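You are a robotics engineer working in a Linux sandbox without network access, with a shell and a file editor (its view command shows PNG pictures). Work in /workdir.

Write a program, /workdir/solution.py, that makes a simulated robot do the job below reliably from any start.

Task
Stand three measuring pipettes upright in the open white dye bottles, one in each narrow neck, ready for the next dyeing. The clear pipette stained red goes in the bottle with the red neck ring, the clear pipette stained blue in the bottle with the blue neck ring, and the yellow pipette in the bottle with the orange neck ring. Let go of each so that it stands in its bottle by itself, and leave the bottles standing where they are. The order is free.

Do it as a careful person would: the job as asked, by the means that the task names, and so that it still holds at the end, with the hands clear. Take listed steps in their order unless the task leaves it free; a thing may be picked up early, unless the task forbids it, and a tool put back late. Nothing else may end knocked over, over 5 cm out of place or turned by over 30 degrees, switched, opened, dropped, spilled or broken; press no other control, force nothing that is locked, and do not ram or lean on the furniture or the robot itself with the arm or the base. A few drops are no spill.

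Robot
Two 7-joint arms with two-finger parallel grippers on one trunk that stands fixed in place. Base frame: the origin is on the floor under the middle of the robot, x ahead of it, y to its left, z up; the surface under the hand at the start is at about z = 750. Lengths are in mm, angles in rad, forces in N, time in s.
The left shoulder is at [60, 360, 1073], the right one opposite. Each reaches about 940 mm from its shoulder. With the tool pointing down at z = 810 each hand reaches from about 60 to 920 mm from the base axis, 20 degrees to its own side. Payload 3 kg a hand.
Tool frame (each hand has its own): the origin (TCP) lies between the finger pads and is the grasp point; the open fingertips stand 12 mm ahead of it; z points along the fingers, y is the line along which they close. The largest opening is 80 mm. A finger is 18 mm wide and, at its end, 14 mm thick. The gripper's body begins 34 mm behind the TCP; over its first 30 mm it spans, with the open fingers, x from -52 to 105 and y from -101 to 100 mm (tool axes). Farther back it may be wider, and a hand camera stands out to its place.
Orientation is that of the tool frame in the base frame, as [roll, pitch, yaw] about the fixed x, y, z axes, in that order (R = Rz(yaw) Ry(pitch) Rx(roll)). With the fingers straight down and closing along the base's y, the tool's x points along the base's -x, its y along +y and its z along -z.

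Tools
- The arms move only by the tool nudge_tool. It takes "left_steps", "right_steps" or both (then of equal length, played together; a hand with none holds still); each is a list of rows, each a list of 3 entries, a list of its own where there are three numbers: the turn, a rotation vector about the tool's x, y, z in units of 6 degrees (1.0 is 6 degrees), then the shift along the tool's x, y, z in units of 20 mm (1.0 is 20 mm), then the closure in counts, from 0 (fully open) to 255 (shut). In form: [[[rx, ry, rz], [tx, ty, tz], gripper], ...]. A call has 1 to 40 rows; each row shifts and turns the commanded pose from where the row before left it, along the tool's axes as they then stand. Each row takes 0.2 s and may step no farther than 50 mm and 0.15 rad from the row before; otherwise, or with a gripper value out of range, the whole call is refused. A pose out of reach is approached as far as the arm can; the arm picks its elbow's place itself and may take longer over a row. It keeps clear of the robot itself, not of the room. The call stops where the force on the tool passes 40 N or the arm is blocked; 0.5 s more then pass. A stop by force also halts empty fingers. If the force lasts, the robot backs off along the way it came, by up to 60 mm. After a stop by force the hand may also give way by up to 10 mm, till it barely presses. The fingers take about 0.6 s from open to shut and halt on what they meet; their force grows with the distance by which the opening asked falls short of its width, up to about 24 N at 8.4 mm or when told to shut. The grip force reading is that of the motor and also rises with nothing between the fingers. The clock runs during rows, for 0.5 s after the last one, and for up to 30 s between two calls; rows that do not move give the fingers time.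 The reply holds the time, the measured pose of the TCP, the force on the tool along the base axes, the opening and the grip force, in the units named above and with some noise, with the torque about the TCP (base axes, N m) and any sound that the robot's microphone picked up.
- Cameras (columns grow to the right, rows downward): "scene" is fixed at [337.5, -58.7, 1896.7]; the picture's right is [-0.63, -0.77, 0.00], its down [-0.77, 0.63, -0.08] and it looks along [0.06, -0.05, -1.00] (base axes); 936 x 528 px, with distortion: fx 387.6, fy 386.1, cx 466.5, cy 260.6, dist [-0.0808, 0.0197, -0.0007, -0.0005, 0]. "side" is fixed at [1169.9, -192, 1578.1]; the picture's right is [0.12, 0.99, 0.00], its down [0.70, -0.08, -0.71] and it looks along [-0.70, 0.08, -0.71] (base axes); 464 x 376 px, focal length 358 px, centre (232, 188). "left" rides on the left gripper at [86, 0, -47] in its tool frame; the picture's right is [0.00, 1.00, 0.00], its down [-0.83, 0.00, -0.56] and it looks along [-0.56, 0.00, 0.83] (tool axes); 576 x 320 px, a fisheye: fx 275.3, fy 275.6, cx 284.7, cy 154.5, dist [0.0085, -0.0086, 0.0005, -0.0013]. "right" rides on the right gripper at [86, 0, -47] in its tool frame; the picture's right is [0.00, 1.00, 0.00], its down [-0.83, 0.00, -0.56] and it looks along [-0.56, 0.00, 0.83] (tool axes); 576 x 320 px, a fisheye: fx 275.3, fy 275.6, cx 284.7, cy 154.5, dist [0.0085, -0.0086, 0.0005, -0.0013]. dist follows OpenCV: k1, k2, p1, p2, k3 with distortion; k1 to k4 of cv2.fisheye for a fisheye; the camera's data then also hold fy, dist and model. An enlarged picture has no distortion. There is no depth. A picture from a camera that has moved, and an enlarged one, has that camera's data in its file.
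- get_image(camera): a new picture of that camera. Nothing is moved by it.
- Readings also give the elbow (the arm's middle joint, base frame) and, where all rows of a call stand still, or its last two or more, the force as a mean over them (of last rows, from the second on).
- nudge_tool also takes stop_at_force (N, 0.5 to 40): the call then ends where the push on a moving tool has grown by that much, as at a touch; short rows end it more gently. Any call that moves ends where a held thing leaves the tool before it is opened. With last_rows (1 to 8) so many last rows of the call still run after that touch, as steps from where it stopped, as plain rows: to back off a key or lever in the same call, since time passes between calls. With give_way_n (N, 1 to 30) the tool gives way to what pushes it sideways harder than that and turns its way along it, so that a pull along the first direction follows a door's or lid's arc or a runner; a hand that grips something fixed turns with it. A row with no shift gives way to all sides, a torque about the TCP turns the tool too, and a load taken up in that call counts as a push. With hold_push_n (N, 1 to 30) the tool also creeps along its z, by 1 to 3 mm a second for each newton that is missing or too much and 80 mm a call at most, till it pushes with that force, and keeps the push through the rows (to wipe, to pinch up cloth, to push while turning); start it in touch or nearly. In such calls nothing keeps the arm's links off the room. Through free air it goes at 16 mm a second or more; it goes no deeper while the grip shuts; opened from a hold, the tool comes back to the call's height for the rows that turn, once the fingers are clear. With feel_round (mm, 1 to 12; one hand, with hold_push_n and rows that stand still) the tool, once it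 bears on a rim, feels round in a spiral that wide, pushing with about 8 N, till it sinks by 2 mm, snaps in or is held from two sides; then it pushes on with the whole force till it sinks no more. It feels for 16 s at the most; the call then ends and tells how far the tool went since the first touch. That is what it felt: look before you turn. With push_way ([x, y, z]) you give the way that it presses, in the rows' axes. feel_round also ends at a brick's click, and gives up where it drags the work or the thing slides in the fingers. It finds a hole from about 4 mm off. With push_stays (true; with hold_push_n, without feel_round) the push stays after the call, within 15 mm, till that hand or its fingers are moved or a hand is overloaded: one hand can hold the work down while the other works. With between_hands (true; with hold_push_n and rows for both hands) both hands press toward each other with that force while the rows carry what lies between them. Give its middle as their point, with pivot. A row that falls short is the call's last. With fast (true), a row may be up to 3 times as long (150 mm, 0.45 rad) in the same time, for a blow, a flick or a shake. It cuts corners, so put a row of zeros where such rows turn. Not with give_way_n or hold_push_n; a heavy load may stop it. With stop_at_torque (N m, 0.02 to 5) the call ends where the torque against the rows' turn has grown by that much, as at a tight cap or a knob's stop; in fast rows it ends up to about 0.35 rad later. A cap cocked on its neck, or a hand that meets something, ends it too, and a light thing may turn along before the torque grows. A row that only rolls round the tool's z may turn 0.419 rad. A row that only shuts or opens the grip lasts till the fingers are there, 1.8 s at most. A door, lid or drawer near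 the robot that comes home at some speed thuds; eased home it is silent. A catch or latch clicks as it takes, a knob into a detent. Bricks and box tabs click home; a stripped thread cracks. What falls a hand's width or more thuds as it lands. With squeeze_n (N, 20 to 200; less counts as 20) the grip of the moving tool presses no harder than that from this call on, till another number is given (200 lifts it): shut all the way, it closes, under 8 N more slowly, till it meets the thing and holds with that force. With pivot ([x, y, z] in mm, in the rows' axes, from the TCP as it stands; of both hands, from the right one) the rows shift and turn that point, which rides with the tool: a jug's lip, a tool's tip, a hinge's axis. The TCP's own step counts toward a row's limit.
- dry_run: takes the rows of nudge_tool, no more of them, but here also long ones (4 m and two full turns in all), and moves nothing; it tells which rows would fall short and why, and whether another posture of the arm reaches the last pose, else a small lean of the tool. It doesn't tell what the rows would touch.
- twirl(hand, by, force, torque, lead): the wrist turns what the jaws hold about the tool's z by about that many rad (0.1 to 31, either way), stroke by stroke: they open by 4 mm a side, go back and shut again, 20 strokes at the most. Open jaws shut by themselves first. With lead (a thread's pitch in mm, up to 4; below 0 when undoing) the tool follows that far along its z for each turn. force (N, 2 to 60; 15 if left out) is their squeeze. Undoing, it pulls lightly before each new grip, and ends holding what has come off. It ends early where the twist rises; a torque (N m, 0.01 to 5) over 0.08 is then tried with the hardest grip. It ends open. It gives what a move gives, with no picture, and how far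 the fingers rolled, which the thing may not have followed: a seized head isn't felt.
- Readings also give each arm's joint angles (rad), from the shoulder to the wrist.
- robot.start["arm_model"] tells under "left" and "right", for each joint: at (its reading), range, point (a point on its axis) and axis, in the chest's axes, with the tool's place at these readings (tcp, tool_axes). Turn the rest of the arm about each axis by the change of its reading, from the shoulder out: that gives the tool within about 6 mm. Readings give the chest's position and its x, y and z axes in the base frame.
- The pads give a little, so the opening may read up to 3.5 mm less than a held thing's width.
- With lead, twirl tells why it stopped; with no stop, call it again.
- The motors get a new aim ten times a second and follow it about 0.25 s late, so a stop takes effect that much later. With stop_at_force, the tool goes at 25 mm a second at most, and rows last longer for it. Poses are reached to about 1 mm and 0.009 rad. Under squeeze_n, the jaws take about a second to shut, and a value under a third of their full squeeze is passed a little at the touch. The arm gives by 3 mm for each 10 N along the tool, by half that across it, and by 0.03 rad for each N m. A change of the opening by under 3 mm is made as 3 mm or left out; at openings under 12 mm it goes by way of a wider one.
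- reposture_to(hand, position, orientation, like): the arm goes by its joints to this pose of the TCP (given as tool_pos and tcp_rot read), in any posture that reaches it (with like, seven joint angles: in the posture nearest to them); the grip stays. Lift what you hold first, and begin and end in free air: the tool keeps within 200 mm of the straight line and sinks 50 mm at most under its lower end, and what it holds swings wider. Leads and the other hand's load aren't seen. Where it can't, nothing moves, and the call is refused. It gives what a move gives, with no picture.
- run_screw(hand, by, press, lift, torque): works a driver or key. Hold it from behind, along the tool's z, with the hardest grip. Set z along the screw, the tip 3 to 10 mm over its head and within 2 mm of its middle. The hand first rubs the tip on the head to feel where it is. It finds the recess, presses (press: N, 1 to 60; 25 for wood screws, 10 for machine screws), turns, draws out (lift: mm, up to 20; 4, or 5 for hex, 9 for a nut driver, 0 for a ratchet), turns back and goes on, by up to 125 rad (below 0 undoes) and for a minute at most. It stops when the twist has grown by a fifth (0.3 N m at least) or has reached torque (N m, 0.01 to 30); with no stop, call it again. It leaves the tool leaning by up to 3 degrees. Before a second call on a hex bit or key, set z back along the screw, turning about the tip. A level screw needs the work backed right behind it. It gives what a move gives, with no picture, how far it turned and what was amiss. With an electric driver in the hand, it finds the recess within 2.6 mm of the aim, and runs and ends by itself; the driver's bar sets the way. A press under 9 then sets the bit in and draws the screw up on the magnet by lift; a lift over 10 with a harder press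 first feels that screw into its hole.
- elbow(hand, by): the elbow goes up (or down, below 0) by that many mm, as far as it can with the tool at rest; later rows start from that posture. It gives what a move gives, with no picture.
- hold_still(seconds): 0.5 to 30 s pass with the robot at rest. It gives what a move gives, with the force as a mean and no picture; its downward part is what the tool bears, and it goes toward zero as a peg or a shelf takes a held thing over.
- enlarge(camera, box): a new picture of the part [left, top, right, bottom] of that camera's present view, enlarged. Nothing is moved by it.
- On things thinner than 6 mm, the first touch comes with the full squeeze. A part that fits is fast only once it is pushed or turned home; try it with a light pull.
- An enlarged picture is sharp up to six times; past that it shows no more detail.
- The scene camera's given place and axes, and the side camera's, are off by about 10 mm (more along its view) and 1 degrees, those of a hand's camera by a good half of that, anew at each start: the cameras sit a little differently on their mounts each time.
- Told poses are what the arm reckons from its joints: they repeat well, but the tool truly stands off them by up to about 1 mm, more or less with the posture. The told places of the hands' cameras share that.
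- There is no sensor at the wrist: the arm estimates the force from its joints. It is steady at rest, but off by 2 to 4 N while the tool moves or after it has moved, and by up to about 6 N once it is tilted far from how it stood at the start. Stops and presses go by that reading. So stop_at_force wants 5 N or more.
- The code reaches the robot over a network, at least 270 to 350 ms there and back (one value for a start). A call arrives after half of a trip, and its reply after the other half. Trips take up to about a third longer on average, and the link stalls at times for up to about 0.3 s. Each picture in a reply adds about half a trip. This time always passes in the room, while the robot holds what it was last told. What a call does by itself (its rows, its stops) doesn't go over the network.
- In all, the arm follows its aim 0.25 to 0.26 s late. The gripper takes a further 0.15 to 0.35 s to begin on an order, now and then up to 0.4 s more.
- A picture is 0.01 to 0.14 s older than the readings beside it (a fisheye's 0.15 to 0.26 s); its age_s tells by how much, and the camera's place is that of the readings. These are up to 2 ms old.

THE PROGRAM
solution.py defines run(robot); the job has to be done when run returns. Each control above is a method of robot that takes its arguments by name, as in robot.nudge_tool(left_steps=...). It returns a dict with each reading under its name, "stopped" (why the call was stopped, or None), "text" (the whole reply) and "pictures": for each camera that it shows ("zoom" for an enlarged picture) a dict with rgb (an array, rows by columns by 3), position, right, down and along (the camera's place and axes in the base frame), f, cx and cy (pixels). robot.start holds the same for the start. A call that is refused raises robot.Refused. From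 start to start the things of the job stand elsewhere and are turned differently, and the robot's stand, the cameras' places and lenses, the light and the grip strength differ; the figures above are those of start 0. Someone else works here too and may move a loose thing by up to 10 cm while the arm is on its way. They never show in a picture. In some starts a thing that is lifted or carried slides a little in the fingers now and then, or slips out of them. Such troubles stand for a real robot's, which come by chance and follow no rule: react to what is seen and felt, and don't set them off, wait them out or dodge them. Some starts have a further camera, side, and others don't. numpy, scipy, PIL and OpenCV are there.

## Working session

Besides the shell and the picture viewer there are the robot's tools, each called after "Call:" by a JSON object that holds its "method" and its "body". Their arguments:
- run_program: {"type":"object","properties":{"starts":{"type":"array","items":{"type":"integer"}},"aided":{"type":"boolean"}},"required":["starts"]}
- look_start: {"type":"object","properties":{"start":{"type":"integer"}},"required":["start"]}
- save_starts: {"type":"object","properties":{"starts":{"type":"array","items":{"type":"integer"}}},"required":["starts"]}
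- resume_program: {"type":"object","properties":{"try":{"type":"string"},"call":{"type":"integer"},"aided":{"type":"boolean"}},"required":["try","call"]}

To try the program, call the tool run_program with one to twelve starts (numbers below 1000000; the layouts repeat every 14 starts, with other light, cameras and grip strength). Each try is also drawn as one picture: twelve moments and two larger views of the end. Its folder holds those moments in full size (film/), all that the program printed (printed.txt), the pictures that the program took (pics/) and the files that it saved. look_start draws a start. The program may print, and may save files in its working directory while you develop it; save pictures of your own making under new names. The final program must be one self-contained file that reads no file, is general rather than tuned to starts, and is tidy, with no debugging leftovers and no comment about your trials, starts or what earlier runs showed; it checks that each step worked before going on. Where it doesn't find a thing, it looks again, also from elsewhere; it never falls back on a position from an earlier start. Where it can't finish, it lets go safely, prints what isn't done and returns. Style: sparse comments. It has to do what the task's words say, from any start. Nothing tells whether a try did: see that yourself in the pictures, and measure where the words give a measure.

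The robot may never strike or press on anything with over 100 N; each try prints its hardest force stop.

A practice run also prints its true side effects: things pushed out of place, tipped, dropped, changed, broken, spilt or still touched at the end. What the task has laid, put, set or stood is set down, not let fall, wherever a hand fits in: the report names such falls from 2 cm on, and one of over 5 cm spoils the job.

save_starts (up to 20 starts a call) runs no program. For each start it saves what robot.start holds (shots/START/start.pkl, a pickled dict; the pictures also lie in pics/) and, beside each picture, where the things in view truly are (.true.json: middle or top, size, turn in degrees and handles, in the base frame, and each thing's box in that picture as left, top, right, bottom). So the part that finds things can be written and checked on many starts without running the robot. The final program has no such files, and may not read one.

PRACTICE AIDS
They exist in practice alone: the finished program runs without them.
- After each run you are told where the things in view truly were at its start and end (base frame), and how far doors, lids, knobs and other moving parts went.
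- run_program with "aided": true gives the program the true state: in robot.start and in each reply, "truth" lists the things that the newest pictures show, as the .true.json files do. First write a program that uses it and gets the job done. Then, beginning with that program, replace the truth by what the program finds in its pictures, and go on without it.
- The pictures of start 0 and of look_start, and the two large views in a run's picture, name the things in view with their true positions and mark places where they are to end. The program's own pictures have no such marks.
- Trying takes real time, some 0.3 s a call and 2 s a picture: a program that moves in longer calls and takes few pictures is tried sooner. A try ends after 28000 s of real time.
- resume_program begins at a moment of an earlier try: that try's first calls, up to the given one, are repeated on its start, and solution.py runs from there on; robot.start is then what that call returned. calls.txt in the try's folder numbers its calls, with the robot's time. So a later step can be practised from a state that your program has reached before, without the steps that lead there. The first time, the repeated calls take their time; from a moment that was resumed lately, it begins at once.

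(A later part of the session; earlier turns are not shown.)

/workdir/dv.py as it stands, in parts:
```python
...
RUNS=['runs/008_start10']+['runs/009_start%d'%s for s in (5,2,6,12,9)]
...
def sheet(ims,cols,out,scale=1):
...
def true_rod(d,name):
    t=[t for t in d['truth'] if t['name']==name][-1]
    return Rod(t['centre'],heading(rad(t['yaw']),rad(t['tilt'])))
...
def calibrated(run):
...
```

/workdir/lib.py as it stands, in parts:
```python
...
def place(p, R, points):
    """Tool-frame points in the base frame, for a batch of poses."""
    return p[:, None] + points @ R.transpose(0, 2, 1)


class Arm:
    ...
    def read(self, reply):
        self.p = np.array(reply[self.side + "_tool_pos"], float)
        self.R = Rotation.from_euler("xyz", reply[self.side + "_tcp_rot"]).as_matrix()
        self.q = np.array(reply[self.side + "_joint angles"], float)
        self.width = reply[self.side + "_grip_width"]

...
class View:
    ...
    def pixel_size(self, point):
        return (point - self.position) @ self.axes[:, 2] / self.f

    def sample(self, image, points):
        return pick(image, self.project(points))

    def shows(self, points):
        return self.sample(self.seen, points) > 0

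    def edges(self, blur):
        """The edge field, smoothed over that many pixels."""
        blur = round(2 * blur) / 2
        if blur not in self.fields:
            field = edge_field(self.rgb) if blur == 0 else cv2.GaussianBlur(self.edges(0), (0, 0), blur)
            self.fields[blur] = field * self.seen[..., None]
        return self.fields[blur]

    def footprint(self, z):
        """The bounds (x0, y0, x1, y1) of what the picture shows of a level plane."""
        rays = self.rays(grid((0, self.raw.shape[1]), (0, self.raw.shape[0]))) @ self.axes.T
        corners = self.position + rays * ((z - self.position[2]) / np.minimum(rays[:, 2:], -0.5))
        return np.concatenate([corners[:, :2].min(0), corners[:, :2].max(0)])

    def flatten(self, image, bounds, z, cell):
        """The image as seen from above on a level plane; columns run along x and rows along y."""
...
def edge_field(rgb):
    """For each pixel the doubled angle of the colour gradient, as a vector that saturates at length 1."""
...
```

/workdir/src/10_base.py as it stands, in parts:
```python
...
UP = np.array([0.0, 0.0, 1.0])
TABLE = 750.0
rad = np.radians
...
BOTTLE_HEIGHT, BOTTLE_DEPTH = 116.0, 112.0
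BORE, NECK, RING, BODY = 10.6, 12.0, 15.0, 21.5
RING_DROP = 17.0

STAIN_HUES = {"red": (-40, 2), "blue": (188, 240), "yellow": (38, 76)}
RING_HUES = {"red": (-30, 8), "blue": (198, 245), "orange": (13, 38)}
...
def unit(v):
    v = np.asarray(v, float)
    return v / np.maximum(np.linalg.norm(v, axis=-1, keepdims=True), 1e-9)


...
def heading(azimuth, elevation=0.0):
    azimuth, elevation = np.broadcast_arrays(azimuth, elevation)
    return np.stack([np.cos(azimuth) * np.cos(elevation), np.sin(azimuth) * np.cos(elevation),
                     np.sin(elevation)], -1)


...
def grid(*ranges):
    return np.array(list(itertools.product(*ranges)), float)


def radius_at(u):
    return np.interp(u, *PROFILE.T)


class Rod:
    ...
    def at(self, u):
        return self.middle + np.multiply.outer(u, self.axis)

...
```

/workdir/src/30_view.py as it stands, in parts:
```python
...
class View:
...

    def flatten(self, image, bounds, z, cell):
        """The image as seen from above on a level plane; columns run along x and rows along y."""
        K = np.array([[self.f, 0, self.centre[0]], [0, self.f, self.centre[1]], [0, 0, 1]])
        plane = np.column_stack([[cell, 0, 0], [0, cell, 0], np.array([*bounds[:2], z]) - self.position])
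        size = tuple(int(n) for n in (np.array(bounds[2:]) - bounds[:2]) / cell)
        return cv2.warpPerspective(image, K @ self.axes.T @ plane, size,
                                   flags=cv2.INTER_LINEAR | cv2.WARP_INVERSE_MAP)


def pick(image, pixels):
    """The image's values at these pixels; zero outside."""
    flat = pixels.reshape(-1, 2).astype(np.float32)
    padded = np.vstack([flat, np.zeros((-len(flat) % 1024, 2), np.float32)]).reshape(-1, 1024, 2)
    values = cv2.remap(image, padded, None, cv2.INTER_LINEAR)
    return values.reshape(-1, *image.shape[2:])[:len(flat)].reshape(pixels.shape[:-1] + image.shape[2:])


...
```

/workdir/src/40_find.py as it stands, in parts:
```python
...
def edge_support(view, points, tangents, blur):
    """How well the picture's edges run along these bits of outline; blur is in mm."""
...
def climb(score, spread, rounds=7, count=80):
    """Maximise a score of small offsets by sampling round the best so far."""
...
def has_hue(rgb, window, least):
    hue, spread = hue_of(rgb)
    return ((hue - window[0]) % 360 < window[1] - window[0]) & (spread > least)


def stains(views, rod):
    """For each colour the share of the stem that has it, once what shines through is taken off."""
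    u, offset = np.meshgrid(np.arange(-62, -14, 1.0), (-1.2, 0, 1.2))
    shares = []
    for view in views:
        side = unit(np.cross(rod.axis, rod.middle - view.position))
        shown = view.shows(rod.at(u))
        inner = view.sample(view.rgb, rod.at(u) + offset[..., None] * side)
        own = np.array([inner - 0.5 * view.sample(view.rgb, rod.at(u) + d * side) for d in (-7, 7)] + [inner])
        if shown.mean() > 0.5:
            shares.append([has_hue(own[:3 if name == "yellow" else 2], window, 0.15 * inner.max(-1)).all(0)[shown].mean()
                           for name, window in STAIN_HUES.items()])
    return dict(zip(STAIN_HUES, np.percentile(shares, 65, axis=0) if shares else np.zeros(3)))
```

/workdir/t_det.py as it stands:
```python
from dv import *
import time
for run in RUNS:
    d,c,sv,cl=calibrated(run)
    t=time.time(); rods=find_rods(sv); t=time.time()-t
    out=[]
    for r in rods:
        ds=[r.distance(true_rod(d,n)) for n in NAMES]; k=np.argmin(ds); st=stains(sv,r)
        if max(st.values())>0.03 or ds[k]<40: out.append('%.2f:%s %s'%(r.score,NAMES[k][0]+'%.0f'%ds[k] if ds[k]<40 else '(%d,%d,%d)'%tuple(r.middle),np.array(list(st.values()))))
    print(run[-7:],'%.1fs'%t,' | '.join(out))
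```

View /workdir/v/a.png

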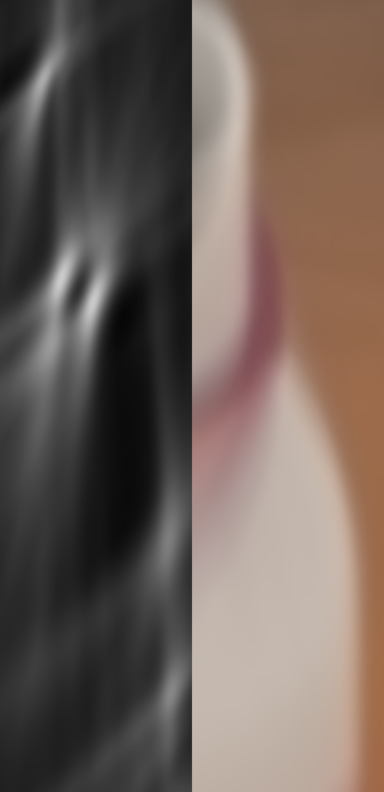

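```bash
cd /workdir && python3 - <<'EOF'
s=open('/workdir/src/10_base.py').read()
s=s.replace("BORE, NECK, RING, BODY = 10.6, 12.0, 15.0, 21.5\nRING_DROP = 17.0","BORE, NECK, RING, BODY = 11.6, 13.0, 15.6, 21.7\nRING_DROP, SHOULDER_DROP = 17.3, 40.0")
open('/workdir/src/10_base.py','w').write(s)
s=open('/workdir/src/40_find.py').read()
i=s.index("def stains")
s=s[:i]+'''def stains(views, rod):
    """For each colour how well it fits the pipette: yellow all over, or red or blue on the stem alone."""
    u, offset = np.meshgrid(np.r_[-62:-14, 42:66], (-1.2, 0, 1.2))
    fits = []
    for view in views:
        side = unit(np.cross(rod.axis, rod.middle - view.position))
        shown = view.shows(rod.at(u))
        stem, bulb = shown & (u < 0), shown & (u > 0)
        if stem.sum() > 60 and bulb.sum() > 20:
            inner = view.sample(view.rgb, rod.at(u) + offset[..., None] * side)
            beside = [view.sample(view.rgb, rod.at(u) + (sign * (radius_at(u) + 3))[..., None] * side)
                      for sign in (-1, 1)]
            own = inner - 0.5 * np.array(beside)
            red, blue, yellow = (has_hue(own, window, 0.15 * inner.max(-1)).all(0) for window in STAIN_HUES.values())
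            fits.append([red[stem].mean() - red[bulb].mean(), blue[stem].mean() - blue[bulb].mean(),
                         min(yellow[stem].mean(), yellow[bulb].mean())])
    return dict(zip(STAIN_HUES, np.percentile(fits, 65, axis=0) if fits else np.zeros(3)))
'''
open('/workdir/src/40_find.py','w').write(s)
EOF
cat > src/42_bottles.py <<'EOF'


# ---------------------------------------------------------------- finding the bottles

def bottle_outline():
    """Rows of (radius, depth under the rim, azimuth from the side that faces the eye, whether it runs upright)."""
    whole, near = rad(np.arange(0, 360, 12)), rad(np.arange(-90, 91, 10))
    flanks = rad([-90, 90])
    return np.vstack([grid([BORE], [0.3], whole, [0]), grid([NECK], [0], near + np.pi, [0]),
                      grid([NECK], [RING_DROP], near, [0]), grid([RING], [RING_DROP + 2], near, [0]),
                      grid([NECK], (3, 6, 9), flanks, [1]), grid([BODY], np.arange(SHOULDER_DROP, 90, 8), flanks, [1])])


BOTTLE_OUTLINE = bottle_outline()


def facing(view, rim):
    return np.arctan2(view.position[1] - rim[..., 1], view.position[0] - rim[..., 0])


def bottle_support(views, rims, blur):
    """For each place of the rim, the share of the bottle's outline that lies on edges."""
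    radius, drop, azimuth, upright = BOTTLE_OUTLINE.T[..., None]
    support = 0.0
    for view in views:
        outward = heading(azimuth[:, 0] + facing(view, rims)[:, None])
        points = rims[:, None] + radius * outward - drop * UP
        support += edge_support(view, points, np.where(upright, UP, np.cross(UP, outward)), blur).mean(1)
    return support / len(views)


def ring_colours(views, rim):
    """For each colour the share of the neck ring that has it, with white above and below."""
    shares = []
    for view in views:
        outward = heading(facing(view, rim) + rad(np.arange(-45, 46, 5)))
        neck, ring, shoulder = (view.sample(view.rgb, rim + radius * outward - drop * UP) for radius, drop in
                                ((NECK, 4), ((NECK + RING) / 2, RING_DROP + 0.7), (BODY - 1.5, SHOULDER_DROP - 7)))
        white = np.all([(np.ptp(part, axis=1) < 0.35 * part.max(1)) & (part.min(1) > 50) for part in (neck, shoulder)], 0)
        shares.append([(white & has_hue(ring, window, 0.4 * ring.max(1))).mean() for window in RING_HUES.values()])
    return dict(zip(RING_HUES, np.mean(shares, 0)))


def fit_bottle(views, rim, reach=2.0):
    """The rim's middle near that place, and how well the outline fits there."""
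    for spread, blur in ((reach, 1.0), (0.6, 0.4)):
        rim = rim + climb(lambda x: bottle_support(views, rim + x, blur), [spread, spread, 0.7], 6, 64)
    return rim, bottle_support(views, rim[None], 0.0)[0]


def find_bottles(views):
    """For each ring colour, the rim of the bottle that has it."""
    level, cell = TABLE + BOTTLE_HEIGHT, 0.8
    x, y = (np.indices((41, 41))[::-1] - 20) * cell
    band = np.exp(-((np.hypot(x, y) - (BORE + NECK) / 2) / 1.2) ** 2)
    template = np.dstack([x * x - y * y, 2 * x * y]) * (band / (x * x + y * y + 1e-9) / band.sum())[..., None]
    found = {}
    for view in views:
        bounds = view.footprint(level)
        field = edge_field(view.flatten(view.rgb, bounds, level, cell))
        match = cv2.matchTemplate(field, template.astype(np.float32), cv2.TM_CCORR)
        y, x = np.nonzero((match == cv2.dilate(match, np.ones((15, 15), np.uint8))) & (match > 0.2))
        for i in np.argsort(-match[y, x])[:6]:
            guess = np.array([*(bounds[:2] + cell * np.array([x[i] + 20, y[i] + 20])), level])
            witnesses = [other for other in views if other.shows(guess - grid((-12, 12), (-12, 12), (0, 25))).all()]
            if not witnesses or any(np.linalg.norm(guess - rim) < 8 for rim, _ in found.values()):
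                continue
            rim, support = fit_bottle(witnesses, guess, 3.0)
            for colour, share in ring_colours(witnesses, rim).items():
                if share > 0.3 and support > 0.25 and share + support > found.get(colour, (None, 0))[1]:
                    found[colour] = rim, share + support
    return {colour: rim for colour, (rim, _) in found.items()}
EOF
cat > t_bot.py <<'EOF'
from dv import *
import time
for run in RUNS:
    d,c,sv,cl=calibrated(run)
    B=np.array([t['centre'] for t in d['truth'] if t['name']=='dye bottle'])+[0,0,58]
    t=time.time(); f=find_bottles(sv); t=time.time()-t
    for k,r in f.items():
        W=[v for v in sv if v.shows(r - grid((-12, 12), (-12, 12), (0, 25))).all()]
        print(run[-7:],'%.1fs'%t,k,r-B[np.argmin(np.linalg.norm(B-r,axis=1))],len(W),'%.2f'%bottle_support(W,r[None],0)[0],np.array(list(ring_colours(W,r).values())),[sum(find_bottles([v]).get(k,np.zeros(3))-r).round(0) for v in W])
EOF
python3 t_bot.py; python3 t_det.py
```

```text
start10 3.2s blue [-0.94  0.24 -0.67] 5 0.55 [0.   0.98 0.  ] [np.float64(-1.0), np.float64(-1.0), np.float64(-2.0), np.float64(-4.0), np.float64(-1255.0)]
start10 3.2s orange [-0.24  0.52 -1.5 ] 3 0.56 [0. 0. 1.] [np.float64(0.0), np.float64(1.0), np.float64(-4.0)]
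start10 3.2s red [-0.83  0.35 -0.6 ] 5 0.55 [1. 0. 0.] [np.float64(-1.0), np.float64(-1.0), np.float64(-3.0), np.float64(-1.0), np.float64(-5.0)]
_start5 2.9s blue [-0.74 -0.36  0.62] 4 0.61 [0.   0.97 0.  ] [np.float64(-1.0), np.float64(-1.0), np.float64(1.0), np.float64(-5.0)]
_start5 2.9s orange [-1.05 -0.31  0.45] 4 0.57 [0. 0. 1.] [np.float64(-0.0), np.float64(-1.0), np.float64(-1.0), np.float64(-5.0)]
_start5 2.9s red [-0.9  -0.28  0.59] 4 0.62 [1. 0. 0.] [np.float64(-1.0), np.float64(-7.0), np.float64(-2.0), np.float64(-5.0)]
_start2 2.9s blue [ 0.31 -0.09  0.14] 4 0.56 [0.   0.89 0.  ] [np.float64(-1.0), np.float64(-1.0), np.float64(-0.0), np.float64(-6.0)]
_start2 2.9s orange [ 0.03 -0.19  0.48] 4 0.48 [0.   0.   0.88] [np.float64(-0.0), np.float64(-1506.0), np.float64(0.0), np.float64(-2.0)]
_start2 2.9s red [ 0.45 -0.34  0.89] 4 0.56 [0.96 0.   0.  ] [np.float64(-1.0), np.float64(-3.0), np.float64(-0.0), np.float64(-8.0)]
_start6 3.2s blue [ 0.1  -0.1   0.99] 4 0.58 [0.   0.97 0.  ] [np.float64(-3.0), np.float64(-5.0), np.float64(-7.0), np.float64(-6.0)]
_start6 3.2s red [0.01 0.44 0.1 ] 4 0.49 [0.93 0.   0.  ] [np.float64(-0.0), np.float64(-1.0), np.float64(3.0), np.float64(-1457.0)]
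_start6 3.2s orange [-2.96  0.16 -0.7 ] 2 0.42 [0.  0.  0.5] [np.float64(-1552.0), np.float64(-2.0)]
start12 3.1s blue [1.09 1.06 2.98] 5 0.56 [0.  0.8 0. ] [np.float64(-2.0), np.float64(-3.0), np.float64(-5.0), np.float64(-8.0), np.float64(-7.0)]
start12 3.1s red [1.99 0.95 2.83] 4 0.49 [0.96 0.   0.  ] [np.float64(-2.0), np.float64(-5.0), np.float64(-4.0), np.float64(-12.0)]
start12 3.1s orange [2.08 1.47 3.03] 3 0.46 [0.   0.   0.81] [np.float64(-5.0), np.float64(-4.0), np.float64(-1513.0)]
_start9 3.2s blue [-0.97 -0.2   0.17] 4 0.64 [0. 1. 0.] [np.float64(-1.0), np.float64(-4.0), np.float64(2.0), np.float64(-7.0)]
_start9 3.2s orange [-0.74 -0.06  0.01] 3 0.57 [0. 0. 1.] [np.float64(-0.0), np.float64(2.0), np.float64(-3.0)]
_start9 3.2s red [-0.47 -0.19  0.22] 4 0.61 [1. 0. 0.] [np.float64(-2.0), np.float64(-2.0), np.float64(-0.0), np.float64(-3.0)]
start10 6.0s 0.72:r3 [0.83 0.   0.  ] | 0.72:g4 [0. 0. 0.] | 0.62:y3 [0. 0. 1.] | 0.53:b33 [0.   0.87 0.  ] | 0.42:g21 [-0.03  0.    0.  ] | 0.25:(655,183,753) [0.   0.   0.85]
_start5 5.8s 0.70:g2 [0. 0. 0.] | 0.65:r3 [0.89 0.   0.  ] | 0.52:b2 [0.   0.87 0.  ] | 0.51:y0 [0. 0. 1.] | 0.41:(629,436,763) [0.43 0.   0.  ] | 0.35:(628,449,767) [0.59 0.   0.  ] | 0.27:(492,-409,817) [0.   0.14 0.  ]
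_start2 5.4s 0.70:g1 [0. 0. 0.] | 0.66:y3 [0. 0. 1.] | 0.62:r2 [0.85 0.   0.  ] | 0.56:b25 [0.   0.84 0.  ] | 0.37:g20 [-0.03  0.    0.  ] | 0.28:(1094,-199,776) [0.   0.74 0.  ]
_start6 5.6s 0.71:r1 [0.92 0.   0.  ] | 0.69:g2 [0. 0. 0.] | 0.61:y2 [0. 0. 1.] | 0.58:b7 [0.   0.93 0.  ] | 0.26:(364,157,753) [0.   0.   0.63] | 0.24:(1092,-146,777) [0.  0.5 0. ] | 0.24:(742,69,758) [0.04 0.   0.  ] | 0.23:(1109,-142,764) [0.   0.43 0.  ]
start12 5.5s 0.66:r2 [0.88 0.   0.  ] | 0.61:g3 [0. 0. 0.] | 0.54:b8 [0.   0.89 0.  ] | 0.53:y4 [0. 0. 1.] | 0.34:g22 [-0.03  0.    0.  ] | 0.26:(1062,-181,821) [0.   0.34 0.  ] | 0.25:(1005,-167,781) [0.   0.33 0.  ]
_start9 5.7s 0.71:g2 [0. 0. 0.] | 0.70:r3 [0.98 0.   0.  ] | 0.59:b2 [0.   0.75 0.  ] | 0.48:y2 [0. 0. 1.] | 0.26:(1023,-191,791) [0.   0.32 0.  ] | 0.25:(492,-365,824) [0.   0.46 0.  ] | -0.66:(606,495,758) [0.31 0.   0.  ]
```

```bash
cd /workdir && cat > src/44_relief.py <<'EOF'


# ---------------------------------------------------------------- heights from several pictures

def smooth_choice(cost, step=0.06, jump=0.7):
    """The cheapest level for each cell, where neighbours prefer to agree (semi-global matching)."""
    total = np.zeros_like(cost)
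    for source, target in ((cost, total), (cost.transpose(1, 0, 2), total.transpose(1, 0, 2))):
        for way in (1, -1):
            running = np.zeros_like(source[0])
            for row, sums in zip(source[::way], target[::way]):
                running -= running.min(1, keepdims=True)
                padded = np.pad(running, ((0, 0), (1, 1)), constant_values=jump)
                running = row + np.minimum(np.minimum(running, jump), np.minimum(padded[:, 2:], padded[:, :-2]) + step)
                sums += running
    return total.argmin(2)


def relief(views, bounds, cell):
    """Heights over these bounds at which the views agree best; not a number where too few see the place."""
    levels = TABLE + np.arange(0, 124, 3.0)
    looks = []
    for view in views:
        scale = 1 / view.pixel_size(np.array([*(bounds[:2] + bounds[2:]) / 2, TABLE]))
        tone = cv2.GaussianBlur(np.log(view.rgb + 25), (0, 0), 0.5 * cell * scale)
        light = tone.mean(2)
        detail = light - cv2.GaussianBlur(light, (0, 0), 2.5 * cell * scale)
        looks.append(np.dstack([2.0 * (tone[..., 0] - tone[..., 1]), 2.0 * (tone[..., 2] - tone[..., 1]),
                                0.7 * light, 0.5 * detail / (np.abs(detail) + 0.04)]))
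    costs, counts = [], []
    for z in levels:
        flats = [view.flatten(look, bounds, z, cell) for view, look in zip(views, looks)]
        seen = [view.flatten(view.seen, bounds, z, cell) > 0 for view in views]
        pairs = np.array([np.where(seen[i] & seen[j], cv2.blur(np.minimum(np.abs(flats[i] - flats[j]).sum(2), 1), (3, 3)), 9)
                          for i, j in itertools.combinations(range(len(views)), 2)])
        count = (pairs < 9).sum(0)
        used = np.arange(len(pairs))[:, None, None] < np.ceil(0.6 * count)
        costs.append(((np.sort(pairs, axis=0) * used).sum(0) + 0.2) / (used.sum(0) + 0.5) + 2e-4 * (z - TABLE))
        counts.append(count)
    choice = smooth_choice(np.dstack(costs).astype(np.float32))
    heights = cv2.medianBlur(levels[choice].astype(np.float32), 5)
    return np.where(np.min(counts[:20], 0) > 0, heights, np.nan)
EOF
cat > t_rel.py <<'EOF'
from dv import *
import time
ims=[]
for run in [RUNS[int(a)] for a in sys.argv[1:]]:
    d,c,sv,cl=calibrated(run)
    for n in cl:
        T=true_rod(d,n); m=T.at(30.)[:2]; b=np.r_[m-150,m+150]
        t=time.time(); H=relief(cl[n],b,2.0); print(time.time()-t)
        v=cl[n][0]
        C=cv2.applyColorMap(np.clip((np.nan_to_num(H,nan=740)-745)*2,0,255).astype(np.uint8),cv2.COLORMAP_TURBO)[...,::-1]*~np.isnan(H)[...,None]
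        ims+=[v.flatten(v.rgb,b,780,1.0),cv2.resize(C,None,fx=2,fy=2,interpolation=cv2.INTER_NEAREST)]
sheet(ims,6,'v/a.png')
EOF
python3 t_rel.py 0 1 2 4
```

```text
0.6119556427001953
0.45930027961730957
0.3237144947052002
0.5949997901916504
0.5760054588317871
0.564140796661377
0.5905055999755859
0.4352288246154785
0.43052148818969727
0.5864195823669434
0.4228653907775879
0.4226040840148926
```

View /workdir/v/a.png

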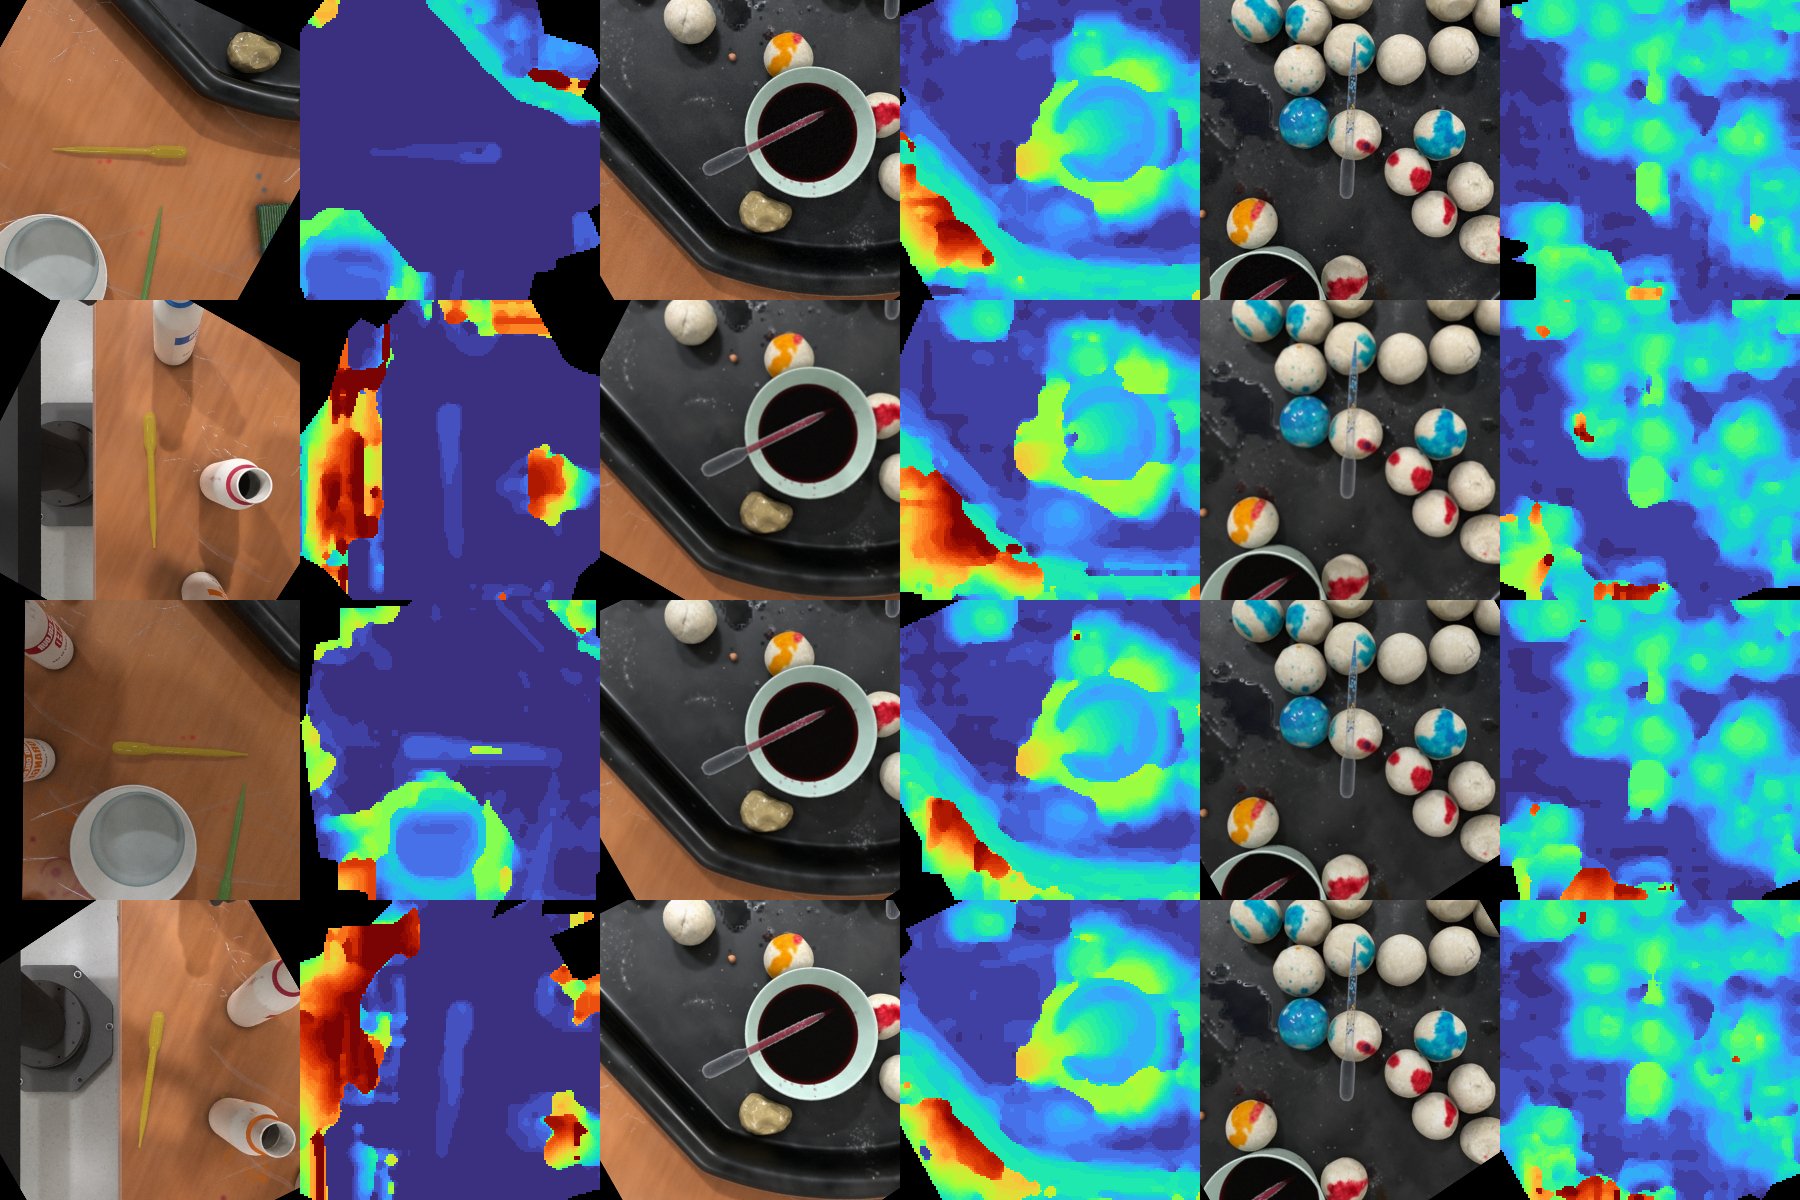

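```bash
cd /workdir && python3 - <<'EOF'
s=open('/workdir/src/30_view.py').read()
i=s.index("    def flatten"); j=s.index("def pick")
s=s[:i]+'''    def homography(self, z):
        """From x and y on a level plane to pixels."""
        K = np.array([[self.f, 0, self.centre[0]], [0, self.f, self.centre[1]], [0, 0, 1]])
        return K @ self.axes.T @ np.column_stack([[1, 0, 0], [0, 1, 0], z * UP - self.position])

    def flatten(self, image, bounds, z, cell):
        """The image as seen from above on a level plane; columns run along x and rows along y."""
        size = tuple(int(n) for n in (np.array(bounds[2:]) - bounds[:2]) / cell)
        return warp(image, self.homography(z) @ [[cell, 0, bounds[0]], [0, cell, bounds[1]], [0, 0, 1]], size)


def warp(image, source_of, size):
    return cv2.warpPerspective(image, source_of, size, flags=cv2.INTER_LINEAR | cv2.WARP_INVERSE_MAP)


'''+s[j:]
open('/workdir/src/30_view.py','w').write(s)
s=open('/workdir/src/44_relief.py').read()
i=s.index("def relief")
s=s[:i]+'''def appearance(view):
    """Half-size channels to compare: two tints, brightness and fine detail."""
    tone = cv2.GaussianBlur(np.log(view.rgb + 25), (0, 0), 1.2)[::2, ::2]
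    light = tone.mean(2)
    detail = light - cv2.GaussianBlur(light, (0, 0), 2.0)
    look = np.dstack([2.0 * (tone[..., 0] - tone[..., 1]), 2.0 * (tone[..., 2] - tone[..., 1]),
                      0.7 * light, 0.3 * detail / (np.abs(detail) + 0.04)])
    return (look + 10) * view.seen[::2, ::2, None].astype(np.float32)


def surface_heights(view, others, looks):
    """For each pixel of a view the height of what it shows, and whether another view sees that too."""
    levels = np.concatenate([1060 - 1 / np.linspace(1 / 1060, 1 / 315, 24), TABLE + np.arange(0, 124, 3.0)])
    own, double = looks[view], np.diag([2.0, 2.0, 1.0])
    costs, shared = [], []
    for z in levels:
        to_plane = np.linalg.inv(view.homography(z)) @ double
        flats = [warp(looks[other], np.linalg.inv(double) @ other.homography(z) @ to_plane, own.shape[1::-1])
                 for other in others]
        gaps = [cv2.transform(cv2.absdiff(flat, own), np.ones((1, 4))) for flat in flats]
        gaps = np.sort([cv2.blur(np.where(gap > 8, np.float32(0.4), np.minimum(gap, 0.8)), (3, 3)) for gap in gaps], 0)
        costs.append(gaps[:2].mean(0) + 1e-4 * max(z - TABLE, 0))
        shared.append(np.any([flat[..., 0] > 5 for flat in flats], 0))
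    choice = smooth_choice(np.dstack(costs))
    known = np.take_along_axis(np.array(shared), choice[None], 0)[0] & (own[..., 0] > 5)
    return cv2.medianBlur(levels[choice].astype(np.float32), 3), known


def relief(views, bounds, cell):
    """For each cell of these bounds the height above which the views see free air."""
    looks = {view: appearance(view) for view in views}
    maps = [surface_heights(view, [other for other in views if other is not view], looks) for view in views]
    maps = [cv2.resize(np.where(known, heights, np.float32(2000)), None, fx=2, fy=2, interpolation=cv2.INTER_NEAREST) - 2000
            for heights, known in maps]
    result = None
    for z in TABLE + np.arange(0, 66, 2.0):
        seen = np.array([view.flatten(heights, bounds, z, cell) for view, heights in zip(views, maps)]) + 2000
        free, solid = (seen < z - 1.5).sum(0), (np.abs(seen - z) <= 2.5).sum(0)
        filled = (free == 0) | (solid > 0) & (free <= 1) | (solid > 1) & (free <= solid)
        result = np.where(filled, z, z if result is None else result)
    return cv2.medianBlur(result.astype(np.float32), 3)
'''
open('/workdir/src/44_relief.py','w').write(s)
EOF
sed -i 's/-745)\*2,/-745)*3.5,/' t_rel.py; python3 t_rel.py 0 1 2 4
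```

```text
4.878312349319458
3.3956449031829834
2.1941399574279785
4.7088463306427
4.5864527225494385
4.623278856277466
4.859506368637085
3.418020486831665
3.270907163619995
4.928813219070435
3.296004295349121
3.2073545455932617
```

View /workdir/v/a.png

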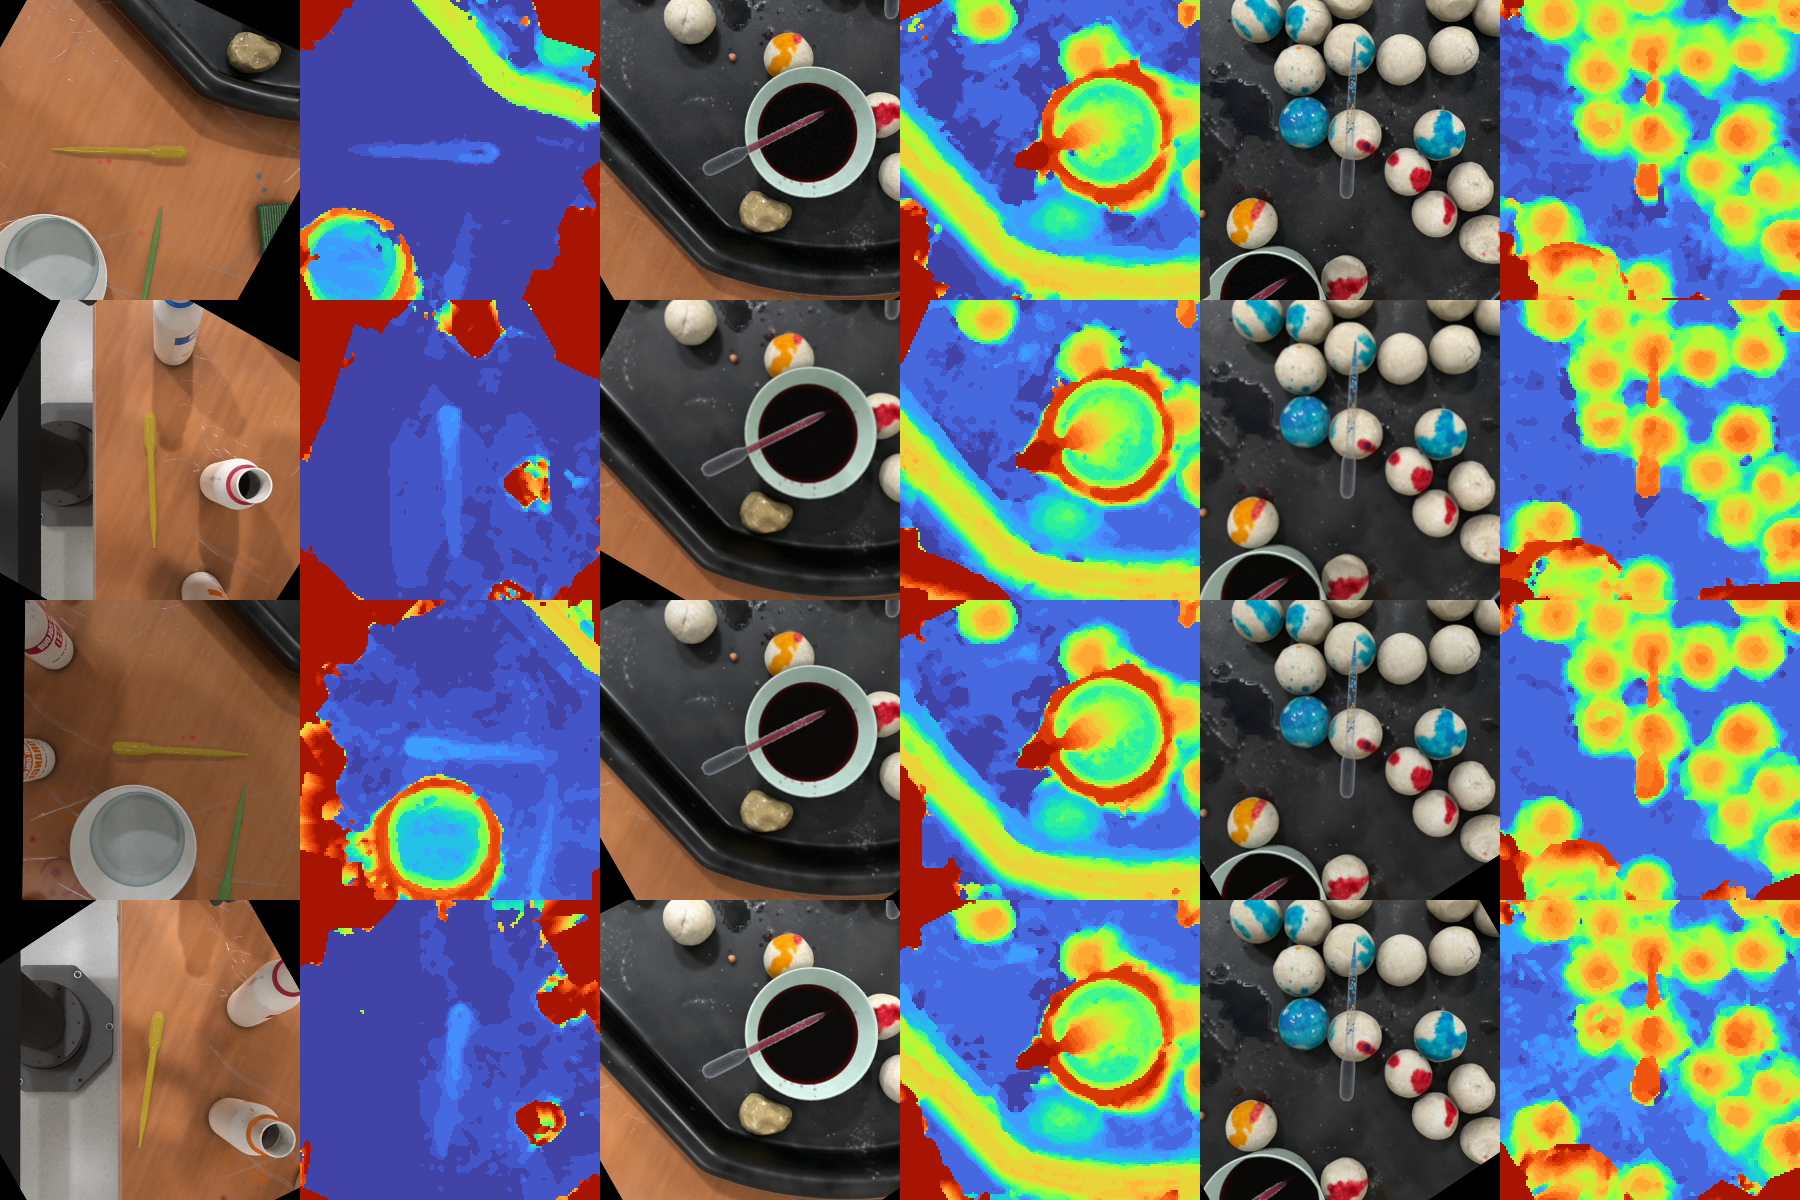

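```bash
cd /workdir && python3 - <<'EOF'
s=open('/workdir/src/44_relief.py').read()
i=s.index("def relief")
s=s[:i]+'''def neighbours(view, views):
    """The views that share the most of the table with this one."""
    bounds = view.footprint(TABLE)
    own = view.flatten(view.seen, bounds, TABLE, 10)
    others = [other for other in views if np.linalg.norm(other.position - view.position) > 50]
    return sorted(others, key=lambda other: -int((own & other.flatten(other.seen, bounds, TABLE, 10)).sum()))[:4]


def relief(views, bounds, cell):
    """For each cell of these bounds the height above which the views see free air; not a number if they don't."""
    looks = {view: appearance(view) for view in views}
    depths = []
    for view in views:
        heights, known = surface_heights(view, neighbours(view, views), looks)
        depths.append(cv2.resize((2000 - heights) * known, view.seen.shape[::-1], interpolation=cv2.INTER_NEAREST))
    result, levels = TABLE, TABLE + np.arange(0, 127, 2.0)
    for z in levels:
        seen = 2000 - np.array([view.flatten(depth, bounds, z, cell) for view, depth in zip(views, depths)])
        free, solid = (seen < z - 1.5).sum(0), (np.abs(seen - z) <= 2.5).sum(0)
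        filled = (free == 0) | (solid > 1) & (free <= solid) | (solid > 0) & (free == 1) & (z < TABLE + 62)
        result = np.where(filled, z, result)
    result = cv2.medianBlur(result.astype(np.float32), 3)
    return np.where(result < levels[-1], result - 1.5, np.nan)
'''
open('/workdir/src/44_relief.py','w').write(s)
EOF
cat > t_rel2.py <<'EOF'
from dv import *
import time
ims=[]
def hcol(H): return cv2.applyColorMap(np.clip((np.nan_to_num(H,nan=740)-745)*2,0,255).astype(np.uint8),cv2.COLORMAP_TURBO)[...,::-1]*~np.isnan(H)[...,None]
for run in [RUNS[int(a)] for a in sys.argv[1:]]:
    d,c,sv,cl=calibrated(run)
    b=np.array([100,-650,1150,650.])
    t=time.time(); H=relief(sv,b,2.0); print(time.time()-t)
    ims.append(hcol(H))
sheet(ims,3,'v/a.png',1.15)
EOF
python3 t_rel2.py 0 1 4
```

```text
10.928600549697876
10.62399172782898
9.999572277069092
```

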